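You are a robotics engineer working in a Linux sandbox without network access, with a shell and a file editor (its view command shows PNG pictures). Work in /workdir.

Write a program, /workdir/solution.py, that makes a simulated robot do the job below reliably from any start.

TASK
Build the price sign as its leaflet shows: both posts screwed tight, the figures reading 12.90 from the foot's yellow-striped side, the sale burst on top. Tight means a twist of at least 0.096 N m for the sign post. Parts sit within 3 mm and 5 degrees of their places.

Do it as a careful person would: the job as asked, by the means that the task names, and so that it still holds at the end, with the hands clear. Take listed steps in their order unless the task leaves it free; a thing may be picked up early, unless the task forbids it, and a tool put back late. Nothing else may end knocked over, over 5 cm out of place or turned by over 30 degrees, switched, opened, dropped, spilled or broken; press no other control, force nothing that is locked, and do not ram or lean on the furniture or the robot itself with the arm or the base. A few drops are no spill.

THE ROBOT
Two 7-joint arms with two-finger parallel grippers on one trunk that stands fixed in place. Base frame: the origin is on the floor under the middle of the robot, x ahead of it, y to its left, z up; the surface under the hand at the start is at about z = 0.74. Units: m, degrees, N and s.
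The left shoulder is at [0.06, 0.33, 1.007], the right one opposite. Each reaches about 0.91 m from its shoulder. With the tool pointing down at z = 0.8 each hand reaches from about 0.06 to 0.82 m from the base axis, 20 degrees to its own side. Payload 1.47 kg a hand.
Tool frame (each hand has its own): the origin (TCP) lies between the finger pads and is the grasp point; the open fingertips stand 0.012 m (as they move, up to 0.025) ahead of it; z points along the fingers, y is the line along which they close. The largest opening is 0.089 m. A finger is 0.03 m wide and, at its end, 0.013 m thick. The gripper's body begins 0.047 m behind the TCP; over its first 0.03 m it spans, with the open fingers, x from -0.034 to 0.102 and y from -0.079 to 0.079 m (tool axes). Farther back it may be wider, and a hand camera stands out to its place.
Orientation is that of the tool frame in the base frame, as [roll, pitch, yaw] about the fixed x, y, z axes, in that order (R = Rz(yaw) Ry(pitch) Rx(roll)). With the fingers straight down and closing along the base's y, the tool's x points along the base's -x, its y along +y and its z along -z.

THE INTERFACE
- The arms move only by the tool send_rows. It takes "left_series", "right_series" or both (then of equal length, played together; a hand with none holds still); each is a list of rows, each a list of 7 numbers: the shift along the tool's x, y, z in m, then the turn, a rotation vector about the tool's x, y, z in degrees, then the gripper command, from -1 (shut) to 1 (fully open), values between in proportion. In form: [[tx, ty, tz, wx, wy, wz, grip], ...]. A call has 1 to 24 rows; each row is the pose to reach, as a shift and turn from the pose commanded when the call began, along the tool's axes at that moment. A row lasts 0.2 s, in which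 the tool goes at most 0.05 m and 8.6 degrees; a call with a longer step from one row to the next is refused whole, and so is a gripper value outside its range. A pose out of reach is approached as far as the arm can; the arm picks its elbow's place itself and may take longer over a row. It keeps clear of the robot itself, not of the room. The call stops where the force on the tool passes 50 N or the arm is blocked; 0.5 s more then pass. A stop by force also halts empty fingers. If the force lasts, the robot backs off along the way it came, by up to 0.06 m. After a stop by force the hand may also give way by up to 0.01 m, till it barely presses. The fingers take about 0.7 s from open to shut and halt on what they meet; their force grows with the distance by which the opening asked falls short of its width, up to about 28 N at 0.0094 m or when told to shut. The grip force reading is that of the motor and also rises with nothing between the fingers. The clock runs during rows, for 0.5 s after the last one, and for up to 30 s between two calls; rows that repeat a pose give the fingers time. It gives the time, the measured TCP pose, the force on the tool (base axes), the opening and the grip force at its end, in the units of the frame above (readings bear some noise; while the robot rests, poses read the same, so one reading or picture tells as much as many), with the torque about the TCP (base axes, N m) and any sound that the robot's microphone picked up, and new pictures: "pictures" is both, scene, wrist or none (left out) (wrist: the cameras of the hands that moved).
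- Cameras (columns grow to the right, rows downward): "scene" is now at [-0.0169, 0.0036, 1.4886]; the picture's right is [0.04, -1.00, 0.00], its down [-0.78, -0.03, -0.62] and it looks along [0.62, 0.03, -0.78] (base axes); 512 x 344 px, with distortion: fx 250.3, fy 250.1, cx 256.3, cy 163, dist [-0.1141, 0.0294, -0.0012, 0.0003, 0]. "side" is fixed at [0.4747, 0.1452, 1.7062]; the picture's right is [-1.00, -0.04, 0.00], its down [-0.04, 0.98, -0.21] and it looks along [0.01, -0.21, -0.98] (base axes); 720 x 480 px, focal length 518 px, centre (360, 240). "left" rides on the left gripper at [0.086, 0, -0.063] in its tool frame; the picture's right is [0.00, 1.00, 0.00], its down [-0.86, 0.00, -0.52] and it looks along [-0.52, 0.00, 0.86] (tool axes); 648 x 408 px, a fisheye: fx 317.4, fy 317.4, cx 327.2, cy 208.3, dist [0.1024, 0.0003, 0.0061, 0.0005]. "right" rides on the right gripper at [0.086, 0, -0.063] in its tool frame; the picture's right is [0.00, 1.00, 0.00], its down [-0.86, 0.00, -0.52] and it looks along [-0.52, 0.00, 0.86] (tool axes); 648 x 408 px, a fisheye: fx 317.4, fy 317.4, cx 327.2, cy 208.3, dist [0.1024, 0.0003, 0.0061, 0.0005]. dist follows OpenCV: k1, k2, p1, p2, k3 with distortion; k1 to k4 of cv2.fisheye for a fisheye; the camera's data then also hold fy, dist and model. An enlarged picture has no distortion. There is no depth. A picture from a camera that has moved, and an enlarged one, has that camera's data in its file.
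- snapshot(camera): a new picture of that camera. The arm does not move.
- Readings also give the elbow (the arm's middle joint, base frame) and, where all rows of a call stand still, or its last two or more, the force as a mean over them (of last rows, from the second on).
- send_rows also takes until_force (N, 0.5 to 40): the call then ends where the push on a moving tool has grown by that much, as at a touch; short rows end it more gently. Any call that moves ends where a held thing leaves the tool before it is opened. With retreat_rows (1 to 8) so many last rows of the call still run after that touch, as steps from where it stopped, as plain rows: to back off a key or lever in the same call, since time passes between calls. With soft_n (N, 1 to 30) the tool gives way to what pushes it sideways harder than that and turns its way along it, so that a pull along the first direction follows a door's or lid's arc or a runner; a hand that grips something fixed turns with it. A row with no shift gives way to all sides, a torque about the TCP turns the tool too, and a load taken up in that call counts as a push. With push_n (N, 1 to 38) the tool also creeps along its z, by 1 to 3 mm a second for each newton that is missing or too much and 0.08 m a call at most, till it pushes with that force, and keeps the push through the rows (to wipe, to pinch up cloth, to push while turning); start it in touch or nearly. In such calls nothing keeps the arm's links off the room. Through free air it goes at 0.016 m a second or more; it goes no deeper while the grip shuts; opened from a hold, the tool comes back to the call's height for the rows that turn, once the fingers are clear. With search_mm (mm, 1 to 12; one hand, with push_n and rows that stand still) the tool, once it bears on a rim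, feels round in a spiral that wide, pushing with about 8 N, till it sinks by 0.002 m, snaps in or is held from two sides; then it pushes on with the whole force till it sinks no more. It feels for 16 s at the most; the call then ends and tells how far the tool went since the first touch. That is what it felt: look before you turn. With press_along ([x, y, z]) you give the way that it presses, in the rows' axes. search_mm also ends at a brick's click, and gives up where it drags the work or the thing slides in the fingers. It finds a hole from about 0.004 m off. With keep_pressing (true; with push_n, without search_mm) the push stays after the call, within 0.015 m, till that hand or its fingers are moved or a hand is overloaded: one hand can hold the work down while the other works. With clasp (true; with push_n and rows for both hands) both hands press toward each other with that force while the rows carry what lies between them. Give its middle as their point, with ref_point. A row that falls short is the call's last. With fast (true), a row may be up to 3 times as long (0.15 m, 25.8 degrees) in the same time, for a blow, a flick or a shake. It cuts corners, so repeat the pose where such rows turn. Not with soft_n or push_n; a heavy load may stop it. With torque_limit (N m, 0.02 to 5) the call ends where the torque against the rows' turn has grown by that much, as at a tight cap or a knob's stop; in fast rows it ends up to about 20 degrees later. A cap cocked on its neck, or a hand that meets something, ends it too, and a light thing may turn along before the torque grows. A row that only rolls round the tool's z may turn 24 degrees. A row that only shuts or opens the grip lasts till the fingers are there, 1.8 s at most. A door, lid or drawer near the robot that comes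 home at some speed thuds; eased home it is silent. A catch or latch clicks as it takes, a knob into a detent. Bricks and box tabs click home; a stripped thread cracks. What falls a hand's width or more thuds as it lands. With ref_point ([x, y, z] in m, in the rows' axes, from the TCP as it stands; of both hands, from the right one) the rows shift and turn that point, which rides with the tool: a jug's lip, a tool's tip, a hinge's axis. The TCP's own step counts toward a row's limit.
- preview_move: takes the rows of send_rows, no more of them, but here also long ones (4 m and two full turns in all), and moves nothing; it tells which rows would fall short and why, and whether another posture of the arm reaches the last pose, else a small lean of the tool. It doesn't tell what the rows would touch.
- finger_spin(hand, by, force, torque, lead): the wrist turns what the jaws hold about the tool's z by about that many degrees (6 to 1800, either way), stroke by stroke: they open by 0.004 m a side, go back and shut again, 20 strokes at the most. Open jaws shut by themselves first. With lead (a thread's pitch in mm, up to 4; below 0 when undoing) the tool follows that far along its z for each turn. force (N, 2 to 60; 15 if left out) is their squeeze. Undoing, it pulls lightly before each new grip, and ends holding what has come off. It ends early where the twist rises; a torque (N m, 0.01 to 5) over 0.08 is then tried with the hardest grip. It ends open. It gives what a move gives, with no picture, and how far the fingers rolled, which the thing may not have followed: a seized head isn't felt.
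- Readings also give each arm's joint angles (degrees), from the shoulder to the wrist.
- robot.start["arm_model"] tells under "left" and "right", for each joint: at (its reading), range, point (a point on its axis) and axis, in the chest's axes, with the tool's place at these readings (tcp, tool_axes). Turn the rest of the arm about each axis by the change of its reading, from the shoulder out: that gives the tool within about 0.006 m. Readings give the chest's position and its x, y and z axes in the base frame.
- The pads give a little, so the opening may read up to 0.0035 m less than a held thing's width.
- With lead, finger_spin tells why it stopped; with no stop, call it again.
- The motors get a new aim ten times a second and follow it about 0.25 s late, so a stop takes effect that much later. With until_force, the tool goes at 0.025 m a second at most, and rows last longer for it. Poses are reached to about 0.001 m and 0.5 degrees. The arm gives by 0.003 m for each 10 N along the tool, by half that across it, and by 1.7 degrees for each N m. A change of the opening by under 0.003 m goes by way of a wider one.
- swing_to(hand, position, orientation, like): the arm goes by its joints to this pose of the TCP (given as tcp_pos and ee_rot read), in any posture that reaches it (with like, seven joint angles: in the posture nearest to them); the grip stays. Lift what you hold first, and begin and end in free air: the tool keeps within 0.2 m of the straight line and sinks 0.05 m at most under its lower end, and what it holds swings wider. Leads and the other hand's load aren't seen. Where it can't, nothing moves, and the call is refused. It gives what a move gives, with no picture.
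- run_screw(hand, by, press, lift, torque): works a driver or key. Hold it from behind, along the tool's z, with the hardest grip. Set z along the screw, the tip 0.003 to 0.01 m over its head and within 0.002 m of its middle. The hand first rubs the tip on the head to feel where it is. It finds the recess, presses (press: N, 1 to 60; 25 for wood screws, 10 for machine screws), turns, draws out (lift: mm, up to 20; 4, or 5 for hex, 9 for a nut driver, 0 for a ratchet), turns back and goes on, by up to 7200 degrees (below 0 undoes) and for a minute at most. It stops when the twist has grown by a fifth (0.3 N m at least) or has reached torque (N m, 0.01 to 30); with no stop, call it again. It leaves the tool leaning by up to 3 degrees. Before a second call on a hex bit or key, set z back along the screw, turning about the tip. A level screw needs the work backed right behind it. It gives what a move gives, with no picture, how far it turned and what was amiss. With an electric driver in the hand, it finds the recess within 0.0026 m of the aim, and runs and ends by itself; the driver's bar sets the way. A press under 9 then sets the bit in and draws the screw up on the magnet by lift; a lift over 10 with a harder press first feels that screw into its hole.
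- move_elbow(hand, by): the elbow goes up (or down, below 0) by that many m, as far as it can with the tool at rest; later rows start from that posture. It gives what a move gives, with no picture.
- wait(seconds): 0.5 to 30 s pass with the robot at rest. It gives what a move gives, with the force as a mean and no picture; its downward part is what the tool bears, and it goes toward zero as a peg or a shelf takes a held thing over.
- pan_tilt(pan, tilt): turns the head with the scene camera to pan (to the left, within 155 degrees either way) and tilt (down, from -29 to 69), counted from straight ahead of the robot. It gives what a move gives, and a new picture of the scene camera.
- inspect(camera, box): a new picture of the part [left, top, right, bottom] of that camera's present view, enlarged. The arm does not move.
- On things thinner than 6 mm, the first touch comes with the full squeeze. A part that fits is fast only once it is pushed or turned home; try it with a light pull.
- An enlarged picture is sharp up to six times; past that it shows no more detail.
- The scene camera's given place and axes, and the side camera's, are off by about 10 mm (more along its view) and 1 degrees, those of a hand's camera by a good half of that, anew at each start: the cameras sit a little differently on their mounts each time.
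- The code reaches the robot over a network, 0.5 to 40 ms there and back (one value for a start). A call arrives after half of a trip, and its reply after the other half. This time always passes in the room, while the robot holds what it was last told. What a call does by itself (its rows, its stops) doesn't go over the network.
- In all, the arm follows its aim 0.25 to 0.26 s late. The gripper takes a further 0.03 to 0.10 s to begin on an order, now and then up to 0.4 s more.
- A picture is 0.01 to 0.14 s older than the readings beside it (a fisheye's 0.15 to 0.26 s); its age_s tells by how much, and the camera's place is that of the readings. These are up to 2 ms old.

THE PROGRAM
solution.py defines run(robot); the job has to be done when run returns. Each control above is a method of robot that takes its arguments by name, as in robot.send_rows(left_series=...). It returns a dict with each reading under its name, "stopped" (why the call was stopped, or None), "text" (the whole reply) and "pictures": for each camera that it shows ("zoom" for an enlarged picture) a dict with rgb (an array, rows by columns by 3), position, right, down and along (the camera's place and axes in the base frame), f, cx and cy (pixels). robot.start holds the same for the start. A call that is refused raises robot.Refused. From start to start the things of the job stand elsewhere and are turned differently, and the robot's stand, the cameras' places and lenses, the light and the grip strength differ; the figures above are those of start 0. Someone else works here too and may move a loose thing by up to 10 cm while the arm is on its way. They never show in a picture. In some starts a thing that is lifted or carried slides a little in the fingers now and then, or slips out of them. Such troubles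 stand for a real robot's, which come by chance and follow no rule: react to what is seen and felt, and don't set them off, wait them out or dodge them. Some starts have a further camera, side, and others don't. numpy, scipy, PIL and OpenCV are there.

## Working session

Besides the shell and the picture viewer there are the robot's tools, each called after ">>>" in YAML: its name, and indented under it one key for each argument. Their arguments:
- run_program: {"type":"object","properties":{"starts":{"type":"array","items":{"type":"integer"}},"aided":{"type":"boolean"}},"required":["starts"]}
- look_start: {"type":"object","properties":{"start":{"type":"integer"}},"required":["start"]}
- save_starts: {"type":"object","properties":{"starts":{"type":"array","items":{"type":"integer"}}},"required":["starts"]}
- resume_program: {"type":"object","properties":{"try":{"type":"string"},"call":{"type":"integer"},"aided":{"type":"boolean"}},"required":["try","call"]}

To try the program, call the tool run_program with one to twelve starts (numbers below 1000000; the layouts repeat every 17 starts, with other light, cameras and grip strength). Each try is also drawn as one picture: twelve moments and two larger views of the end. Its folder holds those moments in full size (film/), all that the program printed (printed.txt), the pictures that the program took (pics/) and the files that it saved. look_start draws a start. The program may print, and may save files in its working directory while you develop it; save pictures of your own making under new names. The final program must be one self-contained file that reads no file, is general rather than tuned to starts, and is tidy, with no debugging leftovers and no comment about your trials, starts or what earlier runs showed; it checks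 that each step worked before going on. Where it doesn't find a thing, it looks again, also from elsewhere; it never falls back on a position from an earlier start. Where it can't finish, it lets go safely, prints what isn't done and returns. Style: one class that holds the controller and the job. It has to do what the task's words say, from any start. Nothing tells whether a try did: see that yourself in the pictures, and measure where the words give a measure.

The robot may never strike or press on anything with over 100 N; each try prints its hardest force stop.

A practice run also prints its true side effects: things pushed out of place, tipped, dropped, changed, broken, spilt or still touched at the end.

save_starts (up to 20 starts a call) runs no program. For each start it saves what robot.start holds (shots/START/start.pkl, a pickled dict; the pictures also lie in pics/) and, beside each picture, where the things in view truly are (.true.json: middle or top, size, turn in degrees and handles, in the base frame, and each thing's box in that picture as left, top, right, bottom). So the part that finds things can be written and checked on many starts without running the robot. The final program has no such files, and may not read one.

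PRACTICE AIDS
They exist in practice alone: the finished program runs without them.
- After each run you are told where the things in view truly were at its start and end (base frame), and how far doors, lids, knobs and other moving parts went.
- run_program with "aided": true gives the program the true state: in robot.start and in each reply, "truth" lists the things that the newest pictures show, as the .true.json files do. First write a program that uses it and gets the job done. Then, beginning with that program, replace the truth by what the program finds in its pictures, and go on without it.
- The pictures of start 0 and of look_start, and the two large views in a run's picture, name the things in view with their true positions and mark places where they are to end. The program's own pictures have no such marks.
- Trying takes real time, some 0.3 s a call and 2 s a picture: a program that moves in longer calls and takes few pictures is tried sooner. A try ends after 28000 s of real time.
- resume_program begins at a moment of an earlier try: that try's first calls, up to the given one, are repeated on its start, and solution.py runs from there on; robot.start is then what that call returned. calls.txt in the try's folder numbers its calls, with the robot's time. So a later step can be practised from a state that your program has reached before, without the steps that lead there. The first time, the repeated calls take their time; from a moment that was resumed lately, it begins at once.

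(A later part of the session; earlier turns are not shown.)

>>> run_program:
  starts: [85,86,87,88,89,90,91,92,93,94,95,96]
  aided: true

```text
start 85: the program ran to its end; ended at 1194 s after 768 calls; force stops 0; side effects: none; picture: runs/030_start85/film.png
truly, at the start (base frame, m): sign foot middle [0.521, 0.07, 0.754], turned 167.0 degrees; figure rail middle [0.541, -0.136, 0.759], turned -46.0 degrees; figure one tile middle [0.412, -0.078, 0.776], turned -45.0 degrees; figure two tile middle [0.554, -0.22, 0.776], turned -45.0 degrees; figure nine tile middle [0.365, -0.03, 0.776], turned -45.0 degrees; figure zero tile middle [0.46, -0.125, 0.776], turned -45.0 degrees; sale burst middle [0.714, -0.099, 0.812], turned -45.0 degrees; sign post middle [0.401, 0.139, 0.789], turned -45.0 degrees; sign post middle [0.457, 0.196, 0.789], turned -45.0 degrees; figure seven tile middle [0.507, -0.172, 0.776], turned -45.0 degrees; figure five tile middle [0.318, 0.017, 0.776], turned -45.0 degrees; price sign leaflet middle [0.727, 0.207, 0.873], turned -47.0 degrees
truly, at the end (base frame, m): sign foot middle [0.521, 0.071, 0.754], turned 168.0 degrees; figure rail middle [0.52, 0.07, 0.847], turned -12.0 degrees; figure one tile middle [0.597, 0.054, 0.87], turned 168.0 degrees; figure two tile middle [0.554, 0.063, 0.87], turned 167.0 degrees; figure nine tile middle [0.487, 0.077, 0.87], turned 168.0 degrees; figure zero tile middle [0.444, 0.089, 0.87], turned 168.0 degrees; sale burst middle [0.52, 0.069, 0.907], turned -12.0 degrees; sign post middle [0.462, 0.083, 0.799], turned 113.0 degrees; sign post middle [0.58, 0.058, 0.799], turned 116.0 degrees; figure seven tile middle [0.508, -0.173, 0.776], turned -45.0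 degrees
truly, parts that move: pink tray left inner wall turns from 90 (shut) to 0 (open) degrees: 0 at the start, 0 to 0 on the way, 0 at the end; pink tray left wall top turns from 90 (shut) to 0 (open) degrees: 0 at the start, 0 to 0 on the way, 0 at the end; pink tray left outer wall turns from 90 (shut) to 0 (open) degrees: 0 at the start, 0 to 0 on the way, 0 at the end; pink tray left front ear turns from 90 (shut) to 0 (open) degrees: 0 at the start, 0 to 0 on the way, 0 at the end; pink tray left back ear turns from 90 (shut) to 0 (open) degrees: 0 at the start, 0 to 0 on the way, 0 at the end
The sign is built.

start 86: the program ran to its end; ended at 1182 s after 736 calls; force stops 0; side effects: sg burst on the floor; picture: runs/030_start86/film.png
truly, at the start (base frame, m): sign foot middle [0.718, 0.163, 0.754], turned -55.0 degrees; figure rail middle [0.605, 0.07, 0.759], turned 151.0 degrees; figure one tile middle [0.554, -0.007, 0.776], turned -45.0 degrees; figure two tile middle [0.696, -0.149, 0.776], turned -45.0 degrees; figure nine tile middle [0.506, 0.04, 0.776], turned -45.0 degrees; figure zero tile middle [0.601, -0.054, 0.776], turned -45.0 degrees; sale burst middle [0.855, -0.029, 0.812], turned -45.0 degrees; sign post middle [0.542, 0.21, 0.789], turned -45.0 degrees; sign post middle [0.599, 0.267, 0.789], turned -45.0 degrees; figure five tile middle [0.459, 0.088, 0.776], turned -45.0 degrees; figure seven tile middle [0.648, -0.102, 0.776], turned -45.0 degrees
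truly, at the end (base frame, m): sign foot middle [0.652, 0.112, 0.754], turned -7.0 degrees; figure rail middle [0.651, 0.112, 0.847], turned 173.0 degrees; figure one tile middle [0.574, 0.121, 0.87], turned -7.0 degrees; figure two tile middle [0.617, 0.116, 0.87], turned -7.0 degrees; figure nine tile middle [0.685, 0.106, 0.87], turned -7.0 degrees; figure zero tile middle [0.729, 0.102, 0.87], turned -7.0 degrees; sale burst middle [0.148, 0.383, 0.002], turned 42.0 degrees; sign post middle [0.711, 0.104, 0.799], turned 118.0 degrees; sign post middle [0.592, 0.119, 0.799], turned -58.0 degrees
truly, parts that move: pink tray left inner wall turns from 90 (shut) to 0 (open) degrees: 0 at the start, 0 to 0 on the way, 0 at the end; pink tray left wall top turns from 90 (shut) to 0 (open) degrees: 0 at the start, 0 to 0 on the way, 0 at the end; pink tray left front ear turns from 90 (shut) to 0 (open) degrees: 0 at the start, 0 to 0 on the way, 0 at the end; pink tray left outer wall turns from 90 (shut) to 0 (open) degrees: 0 at the start, 0 to 0 on the way, 0 at the end; pink tray left back ear turns from 90 (shut) to 0 (open) degrees: 0 at the start, 0 to 0 on the way, 0 at the end; pink tray front wall turns from 90 (shut) to 0 (open) degrees: 0 at the start, 0 to 0 on the way, 0 at the end
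Not done, because the burst cannot be found. Still to be fitted: burst.

start 87: the program ran to its end; ended at 839 s after 533 calls; force stops 0; side effects: none; picture: runs/030_start87/film.png
truly, at the start (base frame, m): sign foot middle [0.615, 0.15, 0.754], turned -38.0 degrees; figure rail middle [0.471, 0.038, 0.759], turned -49.0 degrees; figure one tile middle [0.412, -0.007, 0.776], turned -45.0 degrees; figure two tile middle [0.554, -0.149, 0.776], turned -45.0 degrees; figure nine tile middle [0.365, 0.04, 0.776], turned -45.0 degrees; figure zero tile middle [0.46, -0.054, 0.776], turned -45.0 degrees; sale burst middle [0.714, -0.029, 0.812], turned -45.0 degrees; sign post middle [0.401, 0.21, 0.789], turned -45.0 degrees; sign post middle [0.458, 0.267, 0.789], turned -45.0 degrees; figure seven tile middle [0.507, -0.102, 0.776], turned -45.0 degrees; figure five tile middle [0.318, 0.088, 0.776], turned -45.0 degrees
truly, at the end (base frame, m): sign foot middle [0.614, 0.15, 0.754], turned -38.0 degrees; figure rail middle [0.614, 0.15, 0.847], turned -38.0 degrees; figure one tile middle [0.552, 0.198, 0.87], turned -38.0 degrees; figure two tile middle [0.58, 0.167, 0.783], turned 50.0 degrees; figure nine tile middle [0.365, 0.04, 0.776], turned -45.0 degrees; figure zero tile middle [0.46, -0.054, 0.776], turned -45.0 degrees; sale burst middle [0.714, -0.029, 0.812], turned -45.0 degrees; sign post middle [0.661, 0.113, 0.799], turned -156.0 degrees; sign post middle [0.567, 0.187, 0.799], turned -88.0 degrees; figure five tile middle [0.318, 0.088, 0.776], turned -45.0 degrees
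truly, parts that move: pink tray left inner wall turns from 90 (shut) to 0 (open) degrees: 0 at the start, 0 to 0 on the way, 0 at the end; pink tray left wall top turns from 90 (shut) to 0 (open) degrees: 0 at the start, 0 to 0 on the way, 0 at the end; pink tray left front ear turns from 90 (shut) to 0 (open) degrees: 0 at the start, 0 to 0 on the way, 0 at the end; pink tray left outer wall turns from 90 (shut) to 0 (open) degrees: 0 at the start, 0 to 0 on the way, 0 at the end; pink tray left back ear turns from 90 (shut) to 0 (open) degrees: 0 at the start, 0 to 0 on the way, 0 at the end
Not done, because the tile cannot be brought to its place. Still to be fitted: tile 2, tile 9, tile 0, burst.

start 88: the program ran to its end; ended at 1582 s after 1088 calls; force stops 0; side effects: none; picture: runs/030_start88/film.png
truly, at the start (base frame, m): sign foot middle [0.606, 0.095, 0.754], turned -64.0 degrees; figure rail middle [0.635, -0.127, 0.759], turned 125.0 degrees; figure one tile middle [0.448, -0.042, 0.776], turned -45.0 degrees; figure two tile middle [0.59, -0.184, 0.776], turned -45.0 degrees; figure nine tile middle [0.4, 0.005, 0.776], turned -45.0 degrees; figure zero tile middle [0.495, -0.09, 0.776], turned -45.0 degrees; sale burst middle [0.749, -0.064, 0.812], turned -45.0 degrees; sign post middle [0.436, 0.175, 0.789], turned -45.0 degrees; sign post middle [0.493, 0.231, 0.789], turned -45.0 degrees; figure seven tile middle [0.542, -0.137, 0.776], turned -45.0 degrees; figure five tile middle [0.353, 0.052, 0.776], turned -45.0 degrees; price sign leaflet middle [0.761, 0.265, 0.873], turned -45.0 degrees
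truly, at the end (base frame, m): sign foot middle [0.605, 0.095, 0.754], turned -64.0 degrees; figure rail middle [0.605, 0.095, 0.847], turned -64.0 degrees; figure one tile middle [0.57, 0.165, 0.87], turned -64.0 degrees; figure two tile middle [0.59, 0.126, 0.87], turned -64.0 degrees; figure nine tile middle [0.619, 0.065, 0.87], turned -64.0 degrees; figure zero tile middle [0.639, 0.025, 0.87], turned -64.0 degrees; sale burst middle [0.661, 0.021, 0.783], turned -62.0 degrees; sign post middle [0.632, 0.041, 0.799], turned -117.0 degrees; sign post middle [0.579, 0.149, 0.799], turned -132.0 degrees; figure five tile middle [0.353, 0.052, 0.776], turned -45.0 degrees
truly, parts that move: pink tray left inner wall turns from 90 (shut) to 0 (open) degrees: 0 at the start, 0 to 0 on the way, 0 at the end; pink tray left wall top turns from 90 (shut) to 0 (open) degrees: 0 at the start, 0 to 0 on the way, 0 at the end; pink tray left outer wall turns from 90 (shut) to 0 (open) degrees: 0 at the start, 0 to 0 on the way, 0 at the end; pink tray left front ear turns from 90 (shut) to 0 (open) degrees: 0 at the start, 0 to 0 on the way, 0 at the end; pink tray left back ear turns from 90 (shut) to 0 (open) degrees: 0 at the start, 0 to 0 on the way, 0 at the end; pink tray front wall turns from 90 (shut) to 0 (open) degrees: 0 at the start, 0 to 0 on the way, 0 at the end; pink tray back wall turns from 90 (shut) to 0 (open) degrees: -0 at the start, -0 to -0 on the way, -0 at the end
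Not done, because the burst cannot be found. Still to be fitted: burst.

start 89: the program ran to its end; ended at 1517 s after 981 calls; force stops 0; side effects: none; picture: runs/030_start89/film.png
truly, at the start (base frame, m): sign foot middle [0.709, 0.167, 0.754], turned -37.0 degrees; figure rail middle [0.699, -0.025, 0.759], turned -67.0 degrees; figure one tile middle [0.554, -0.007, 0.776], turned -45.0 degrees; figure two tile middle [0.696, -0.149, 0.776], turned -45.0 degrees; figure nine tile middle [0.506, 0.04, 0.776], turned -45.0 degrees; figure zero tile middle [0.601, -0.054, 0.776], turned -45.0 degrees; sale burst middle [0.855, -0.029, 0.812], turned -45.0 degrees; sign post middle [0.542, 0.21, 0.789], turned -45.0 degrees; sign post middle [0.599, 0.267, 0.789], turned -45.0 degrees; figure five tile middle [0.459, 0.088, 0.776], turned -45.0 degrees; figure seven tile middle [0.648, -0.102, 0.776], turned -45.0 degrees
truly, at the end (base frame, m): sign foot middle [0.656, 0.101, 0.754], turned 10.0 degrees; figure rail middle [0.656, 0.1, 0.847], turned 10.0 degrees; figure one tile middle [0.579, 0.086, 0.87], turned 10.0 degrees; figure two tile middle [0.622, 0.093, 0.87], turned 10.0 degrees; figure nine tile middle [0.69, 0.104, 0.87], turned 10.0 degrees; figure zero tile middle [0.732, 0.113, 0.87], turned 10.0 degrees; sale burst middle [0.656, 0.099, 0.907], turned 10.0 degrees; sign post middle [0.715, 0.111, 0.799], turned 109.0 degrees; sign post middle [0.597, 0.09, 0.799], turned -131.0 degrees
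truly, parts that move: pink tray left inner wall turns from 90 (shut) to 0 (open) degrees: 0 at the start, 0 to 0 on the way, 0 at the end; pink tray left wall top turns from 90 (shut) to 0 (open) degrees: 0 at the start, 0 to 0 on the way, 0 at the end; pink tray left front ear turns from 90 (shut) to 0 (open) degrees: 0 at the start, 0 to 0 on the way, 0 at the end; pink tray left outer wall turns from 90 (shut) to 0 (open) degrees: 0 at the start, 0 to 0 on the way, 0 at the end; pink tray left back ear turns from 90 (shut) to 0 (open) degrees: 0 at the start, 0 to 0 on the way, 0 at the end
The sign is built.

start 90: the program ran to its end; ended at 1488 s after 924 calls; force stops 0; side effects: none; picture: runs/030_start90/film.png
truly, at the start (base frame, m): sign foot middle [0.633, 0.057, 0.754], turned 105.0 degrees; figure rail middle [0.537, -0.015, 0.759], turned 136.0 degrees; figure one tile middle [0.483, -0.078, 0.776], turned -45.0 degrees; figure two tile middle [0.625, -0.22, 0.776], turned -45.0 degrees; figure nine tile middle [0.436, -0.03, 0.776], turned -45.0 degrees; figure zero tile middle [0.53, -0.125, 0.776], turned -45.0 degrees; sale burst middle [0.784, -0.099, 0.812], turned -45.0 degrees; sign post middle [0.472, 0.139, 0.789], turned -45.0 degrees; sign post middle [0.528, 0.196, 0.789], turned -45.0 degrees; figure seven tile middle [0.578, -0.172, 0.776], turned -45.0 degrees; figure five tile middle [0.388, 0.017, 0.776], turned -45.0 degrees
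truly, at the end (base frame, m): sign foot middle [0.633, 0.057, 0.754], turned 105.0 degrees; figure rail middle [0.633, 0.057, 0.847], turned -75.0 degrees; figure one tile middle [0.654, -0.018, 0.87], turned 105.0 degrees; figure two tile middle [0.642, 0.024, 0.87], turned 105.0 degrees; figure nine tile middle [0.625, 0.089, 0.87], turned 105.0 degrees; figure zero tile middle [0.613, 0.132, 0.87], turned 105.0 degrees; sale burst middle [0.632, 0.056, 0.907], turned 105.0 degrees; sign post middle [0.617, 0.114, 0.799], turned -161.0 degrees; sign post middle [0.649, -0.001, 0.799], turned -95.0 degrees
truly, parts that move: pink tray left inner wall turns from 90 (shut) to 0 (open) degrees: 0 at the start, 0 to 0 on the way, 0 at the end; pink tray left wall top turns from 90 (shut) to 0 (open) degrees: 0 at the start, 0 to 0 on the way, 0 at the end; pink tray left front ear turns from 90 (shut) to 0 (open) degrees: 0 at the start, 0 to 0 on the way, 0 at the end; pink tray left outer wall turns from 90 (shut) to 0 (open) degrees: 0 at the start, 0 to 0 on the way, 0 at the end; pink tray left back ear turns from 90 (shut) to 0 (open) degrees: 0 at the start, 0 to 0 on the way, 0 at the end
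The sign is built.

start 91: the program ran to its end; ended at 1139 s after 734 calls; force stops 0; side effects: none; picture: runs/030_start91/film.png
truly, at the start (base frame, m): sign foot middle [0.641, 0.114, 0.754], turned 104.0 degrees; figure rail middle [0.393, 0.205, 0.759], turned 51.0 degrees; figure one tile middle [0.518, 0.028, 0.776], turned -45.0 degrees; figure two tile middle [0.661, -0.114, 0.776], turned -45.0 degrees; figure nine tile middle [0.471, 0.076, 0.776], turned -45.0 degrees; figure zero tile middle [0.566, -0.019, 0.776], turned -45.0 degrees; sale burst middle [0.82, 0.007, 0.812], turned -45.0 degrees; sign post middle [0.507, 0.245, 0.789], turned -45.0 degrees; sign post middle [0.564, 0.302, 0.789], turned -45.0 degrees; figure five tile middle [0.424, 0.123, 0.776], turned -45.0 degrees; price sign leaflet middle [0.809, 0.311, 0.873], turned -38.0 degrees; figure seven tile middle [0.613, -0.066, 0.776], turned -45.0 degrees
truly, at the end (base frame, m): sign foot middle [0.64, 0.115, 0.754], turned 104.0 degrees; figure rail middle [0.64, 0.115, 0.847], turned 104.0 degrees; figure one tile middle [0.659, 0.039, 0.87], turned 104.0 degrees; figure two tile middle [0.65, 0.083, 0.87], turned 104.0 degrees; figure nine tile middle [0.633, 0.148, 0.87], turned 104.0 degrees; figure zero tile middle [0.622, 0.191, 0.87], turned 104.0 degrees; sale burst middle [0.639, 0.115, 0.907], turned -76.0 degrees; sign post middle [0.626, 0.173, 0.799], turned 153.0 degrees; sign post middle [0.655, 0.056, 0.799], turned -70.0 degrees; figure five tile middle [0.423, 0.122, 0.776], turned -45.0 degrees
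truly, parts that move: pink tray left inner wall turns from 90 (shut) to 0 (open) degrees: 0 at the start, 0 to 0 on the way, 0 at the end; pink tray left wall top turns from 90 (shut) to 0 (open) degrees: 0 at the start, 0 to 0 on the way, 0 at the end; pink tray left front ear turns from 90 (shut) to 0 (open) degrees: 0 at the start, 0 to 0 on the way, 0 at the end; pink tray left outer wall turns from 90 (shut) to 0 (open) degrees: 0 at the start, 0 to 0 on the way, 0 at the end; pink tray left back ear turns from 90 (shut) to 0 (open) degrees: 0 at the start, 0 to 0 on the way, 0 at the end
The sign is built.

start 92: the program ran to its end; ended at 1485 s after 944 calls; force stops 0; side effects: none; picture: runs/030_start92/film.png
truly, at the start (base frame, m): sign foot middle [0.676, 0.051, 0.754], turned -60.0 degrees; figure rail middle [0.551, -0.017, 0.759], turned -57.0 degrees; figure one tile middle [0.483, -0.078, 0.776], turned -45.0 degrees; figure two tile middle [0.625, -0.22, 0.776], turned -45.0 degrees; figure nine tile middle [0.436, -0.03, 0.776], turned -45.0 degrees; figure zero tile middle [0.53, -0.125, 0.776], turned -45.0 degrees; sale burst middle [0.784, -0.099, 0.812], turned -45.0 degrees; sign post middle [0.472, 0.139, 0.789], turned -45.0 degrees; sign post middle [0.528, 0.196, 0.789], turned -45.0 degrees; figure seven tile middle [0.578, -0.172, 0.776], turned -45.0 degrees; figure five tile middle [0.388, 0.017, 0.776], turned -45.0 degrees
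truly, at the end (base frame, m): sign foot middle [0.647, 0.096, 0.754], turned -59.0 degrees; figure rail middle [0.647, 0.095, 0.847], turned -59.0 degrees; figure one tile middle [0.607, 0.162, 0.87], turned -59.0 degrees; figure two tile middle [0.63, 0.124, 0.87], turned -59.0 degrees; figure nine tile middle [0.664, 0.065, 0.87], turned -59.0 degrees; figure zero tile middle [0.688, 0.028, 0.87], turned -59.0 degrees; sale burst middle [0.677, 0.106, 0.791], turned -90.0 degrees; sign post middle [0.678, 0.044, 0.799], turned -111.0 degrees; sign post middle [0.616, 0.147, 0.799], turned -114.0 degrees
truly, parts that move: pink tray left inner wall turns from 90 (shut) to 0 (open) degrees: 0 at the start, 0 to 0 on the way, 0 at the end; pink tray left wall top turns from 90 (shut) to 0 (open) degrees: 0 at the start, 0 to 0 on the way, 0 at the end; pink tray left front ear turns from 90 (shut) to 0 (open) degrees: 0 at the start, 0 to 0 on the way, 0 at the end; pink tray left outer wall turns from 90 (shut) to 0 (open) degrees: 0 at the start, 0 to 0 on the way, 0 at the end; pink tray left back ear turns from 90 (shut) to 0 (open) degrees: 0 at the start, 0 to 0 on the way, 0 at the end; pink tray back wall turns from 90 (shut) to 0 (open) degrees: -0 at the start, -0 to -0 on the way, -0 at the end; pink tray front wall turns from 90 (shut) to 0 (open) degrees: 0 at the start, 0 to 0 on the way, 0 at the end
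Not done, because the burst cannot be found. Still to be fitted: burst.

start 93: the program ran to its end; ended at 1230 s after 766 calls; force stops 0; side effects: none; picture: runs/030_start93/film.png
truly, at the start (base frame, m): sign foot middle [0.654, 0.106, 0.754], turned -41.0 degrees; figure rail middle [0.767, -0.195, 0.759], turned -134.0 degrees; figure one tile middle [0.518, -0.042, 0.776], turned -45.0 degrees; figure two tile middle [0.661, -0.184, 0.776], turned -45.0 degrees; figure nine tile middle [0.471, 0.005, 0.776], turned -45.0 degrees; figure zero tile middle [0.566, -0.09, 0.776], turned -45.0 degrees; sale burst middle [0.82, -0.064, 0.812], turned -45.0 degrees; sign post middle [0.507, 0.175, 0.789], turned -45.0 degrees; sign post middle [0.564, 0.231, 0.789], turned -45.0 degrees; figure five tile middle [0.424, 0.052, 0.776], turned -45.0 degrees; figure seven tile middle [0.613, -0.137, 0.776], turned -45.0 degrees
truly, at the end (base frame, m): sign foot middle [0.654, 0.106, 0.754], turned -41.0 degrees; figure rail middle [0.654, 0.106, 0.847], turned -40.0 degrees; figure one tile middle [0.594, 0.156, 0.87], turned -40.0 degrees; figure two tile middle [0.627, 0.128, 0.87], turned -40.0 degrees; figure nine tile middle [0.679, 0.084, 0.87], turned -41.0 degrees; figure zero tile middle [0.713, 0.056, 0.87], turned -41.0 degrees; sale burst middle [0.654, 0.106, 0.907], turned -40.0 degrees; sign post middle [0.699, 0.067, 0.799], turned -98.0 degrees; sign post middle [0.609, 0.145, 0.799], turned -93.0 degrees
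truly, parts that move: pink tray left inner wall turns from 90 (shut) to 0 (open) degrees: 0 at the start, 0 to 0 on the way, 0 at the end; pink tray left wall top turns from 90 (shut) to 0 (open) degrees: 0 at the start, 0 to 0 on the way, 0 at the end; pink tray left front ear turns from 90 (shut) to 0 (open) degrees: 0 at the start, 0 to 0 on the way, 0 at the end; pink tray left outer wall turns from 90 (shut) to 0 (open) degrees: 0 at the start, 0 to 0 on the way, 0 at the end; pink tray left back ear turns from 90 (shut) to 0 (open) degrees: 0 at the start, 0 to 0 on the way, 0 at the end; pink tray front wall turns from 90 (shut) to 0 (open) degrees: 0 at the start, 0 to 0 on the way, 0 at the end
The sign is built.

start 94: the program ran to its end; ended at 1251 s after 803 calls; force stops 0; side effects: sg one on the floor; picture: runs/030_start94/film.png
truly, at the start (base frame, m): sign foot middle [0.52, 0.064, 0.754], turned 54.0 degrees; figure rail middle [0.708, -0.154, 0.759], turned -41.0 degrees; figure one tile middle [0.483, -0.078, 0.776], turned -45.0 degrees; figure two tile middle [0.625, -0.22, 0.776], turned -45.0 degrees; figure nine tile middle [0.436, -0.03, 0.776], turned -45.0 degrees; figure zero tile middle [0.53, -0.125, 0.776], turned -45.0 degrees; sale burst middle [0.784, -0.099, 0.812], turned -45.0 degrees; sign post middle [0.472, 0.139, 0.789], turned -45.0 degrees; sign post middle [0.528, 0.196, 0.789], turned -45.0 degrees; price sign leaflet middle [0.753, 0.186, 0.873], turned -52.0 degrees; figure five tile middle [0.388, 0.017, 0.776], turned -45.0 degrees; figure seven tile middle [0.578, -0.172, 0.776], turned -45.0 degrees
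truly, at the end (base frame, m): sign foot middle [0.52, 0.064, 0.754], turned 54.0 degrees; figure rail middle [0.521, 0.064, 0.847], turned -126.0 degrees; figure one tile middle [0.326, -0.529, 0.018], turned 164.0 degrees; figure two tile middle [0.625, -0.22, 0.776], turned -45.0 degrees; figure nine tile middle [0.436, -0.03, 0.776], turned -45.0 degrees; figure zero tile middle [0.53, -0.125, 0.776], turned -45.0 degrees; sale burst middle [0.784, -0.099, 0.812], turned -45.0 degrees; sign post middle [0.556, 0.112, 0.799], turned 4.0 degrees; sign post middle [0.485, 0.015, 0.799], turned 3.0 degrees
truly, parts that move: pink tray left inner wall turns from 90 (shut) to 0 (open) degrees: 0 at the start, 0 to 0 on the way, 0 at the end; pink tray left wall top turns from 90 (shut) to 0 (open) degrees: 0 at the start, 0 to 0 on the way, 0 at the end; pink tray left front ear turns from 90 (shut) to 0 (open) degrees: 0 at the start, 0 to 0 on the way, 0 at the end; pink tray left outer wall turns from 90 (shut) to 0 (open) degrees: 0 at the start, 0 to 0 on the way, 0 at the end; pink tray left back ear turns from 90 (shut) to 0 (open) degrees: 0 at the start, 0 to 0 on the way, 0 at the end; pink tray front wall turns from 90 (shut) to 0 (open) degrees: 0 at the start, 0 to 0 on the way, 0 at the end
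Not done, because the tile cannot be found. Still to be fitted: tile 1, tile 2, tile 9, tile 0, burst.

start 95: the program ran to its end; ended at 3141 s after 2090 calls; force stops 0; side effects: none; picture: runs/030_start95/film.png
truly, at the start (base frame, m): sign foot middle [0.646, 0.058, 0.754], turned -39.0 degrees; figure rail middle [0.615, -0.12, 0.759], turned -65.0 degrees; figure one tile middle [0.448, -0.113, 0.776], turned -45.0 degrees; figure two tile middle [0.59, -0.255, 0.776], turned -45.0 degrees; figure nine tile middle [0.4, -0.066, 0.776], turned -45.0 degrees; figure zero tile middle [0.495, -0.16, 0.776], turned -45.0 degrees; sale burst middle [0.749, -0.135, 0.812], turned -45.0 degrees; sign post middle [0.436, 0.104, 0.789], turned -45.0 degrees; sign post middle [0.493, 0.161, 0.789], turned -45.0 degrees; figure seven tile middle [0.542, -0.208, 0.776], turned -45.0 degrees; figure five tile middle [0.353, -0.018, 0.776], turned -45.0 degrees; price sign leaflet middle [0.778, 0.17, 0.873], turned -45.0 degrees
truly, at the end (base frame, m): sign foot middle [0.627, 0.055, 0.754], turned -31.0 degrees; figure rail middle [0.626, 0.055, 0.847], turned -30.0 degrees; figure one tile middle [0.559, 0.094, 0.87], turned -30.0 degrees; figure two tile middle [0.596, 0.071, 0.87], turned -30.0 degrees; figure nine tile middle [0.655, 0.036, 0.87], turned -30.0 degrees; figure zero tile middle [0.694, 0.015, 0.87], turned -30.0 degrees; sale burst middle [0.627, 0.056, 0.907], turned -30.0 degrees; sign post middle [0.678, 0.025, 0.799], turned 93.0 degrees; sign post middle [0.575, 0.086, 0.799], turned -83.0 degrees; figure seven tile middle [0.542, -0.208, 0.776], turned -45.0 degrees
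truly, parts that move: pink tray left inner wall turns from 90 (shut) to 0 (open) degrees: 0 at the start, 0 to 0 on the way, 0 at the end; pink tray left wall top turns from 90 (shut) to 0 (open) degrees: 0 at the start, 0 to 0 on the way, 0 at the end; pink tray left front ear turns from 90 (shut) to 0 (open) degrees: 0 at the start, 0 to 0 on the way, 0 at the end; pink tray left outer wall turns from 90 (shut) to 0 (open) degrees: 0 at the start, 0 to 0 on the way, 0 at the end; pink tray left back ear turns from 90 (shut) to 0 (open) degrees: 0 at the start, 0 to 0 on the way, 0 at the end
/workdir/devjob.py:82: RuntimeWarning: invalid value encountered in arccos
  m=super().best_slide(t,o); s.log('SLIDE',nm(t),m and m.behind and 'BEHIND' or '',m and (m.hand,m.way*1000,'lean %.0f'%np.degrees(np.arccos(-m.press[2,2]))),'from',middle_of(t)*1000); return m
The sign is built.

start 96: the program ran to its end; ended at 730 s after 435 calls; force stops 0; side effects: none; picture: runs/030_start96/film.png
truly, at the start (base frame, m): sign foot middle [0.689, 0.127, 0.754], turned 142.0 degrees; figure rail middle [0.645, 0.013, 0.759], turned 125.0 degrees; figure one tile middle [0.518, -0.042, 0.776], turned -45.0 degrees; figure two tile middle [0.661, -0.184, 0.776], turned -45.0 degrees; figure nine tile middle [0.471, 0.005, 0.776], turned -45.0 degrees; figure zero tile middle [0.566, -0.09, 0.776], turned -45.0 degrees; sale burst middle [0.82, -0.064, 0.812], turned -45.0 degrees; sign post middle [0.507, 0.175, 0.789], turned -45.0 degrees; sign post middle [0.564, 0.231, 0.789], turned -45.0 degrees; figure five tile middle [0.424, 0.052, 0.776], turned -45.0 degrees; figure seven tile middle [0.613, -0.137, 0.776], turned -45.0 degrees
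truly, at the end (base frame, m): sign foot middle [0.64, 0.105, 0.754], turned 110.0 degrees; figure rail middle [0.64, 0.104, 0.847], turned -70.0 degrees; figure one tile middle [0.668, 0.032, 0.87], turned 111.0 degrees; figure two tile middle [0.759, 0.12, 0.742], turned 113.0 degrees; figure nine tile middle [0.471, 0.005, 0.776], turned -45.0 degrees; figure zero tile middle [0.566, -0.09, 0.776], turned -45.0 degrees; sale burst middle [0.82, -0.064, 0.812], turned -45.0 degrees; sign post middle [0.619, 0.161, 0.799], turned -151.0 degrees; sign post middle [0.661, 0.049, 0.799], turned -152.0 degrees
truly, parts that move: pink tray left inner wall turns from 90 (shut) to 0 (open) degrees: 0 at the start, 0 to 0 on the way, 0 at the end; pink tray left wall top turns from 90 (shut) to 0 (open) degrees: 0 at the start, 0 to 0 on the way, 0 at the end; pink tray left front ear turns from 90 (shut) to 0 (open) degrees: 0 at the start, 0 to 0 on the way, 0 at the end; pink tray left outer wall turns from 90 (shut) to 0 (open) degrees: 0 at the start, 0 to 0 on the way, 0 at the end; pink tray left back ear turns from 90 (shut) to 0 (open) degrees: 0 at the start, 0 to 0 on the way, 0 at the end
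Not done, because the tile cannot be brought to its place. Still to be fitted: tile 2, tile 9, tile 0, burst.
```

```bash
cd /workdir; ls; wc -l geo.py see.py ctl.py eye.py job.py build.py; cat solution.py | head; cat build.py
```

```text
__pycache__
aid.py
build.py
core.py
ctl.py
dev.py
devjob.py
devstub.py
devx.py
drops.py
dv.py
ed.py
eye.py
feas.py
feas2.py
geo.py
jg.sh
job.py
juggle.py
lg.sh
mont.py
my
old
pics
rp.py
runs
see.py
shots
show.py
solution.py
start0
surv.py
t1.py
t2.py
t3.py
t4.py
t5.py
t6.py
t7.py
t8.py
t9.py
vis.py
  334 geo.py
  221 see.py
  213 ctl.py
  327 eye.py
  462 job.py
   11 build.py
 1568 total
import sys; sys.path.insert(0,'/workdir')
from drops import *
def run(robot):
    d=Drops(robot); d.go(d.run)
"""Joins the parts into one file."""
import re,sys
def rd(f): return open('/workdir/'+f).read()
def body(f):
    s=rd(f); return s[s.index('\n',s.index('\nclass ')+1)+1:].rstrip('\n')
see=rd('see.py'); see=see[see.index('# Pictures.'):]
out=rd('geo.py').rstrip('\n')+'\n\n\n'+see.rstrip('\n')+'\n\n\nclass SignBuilder:\n    """Drives the two arms, finds and measures the things, and builds the sign."""\n\n'
out+='\n\n'.join(body(f) for f in('ctl.py','eye.py','job.py'))+'\n\n\ndef run(robot):\n    SignBuilder(robot).run()\n'
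out=re.sub(r'\n *self\.log\(.*','',out)
open(sys.argv[1] if len(sys.argv)>1 else '/workdir/solution.py','w').write(out)
print(len(out.split('\n')),'lines',len(out),'chars')
```

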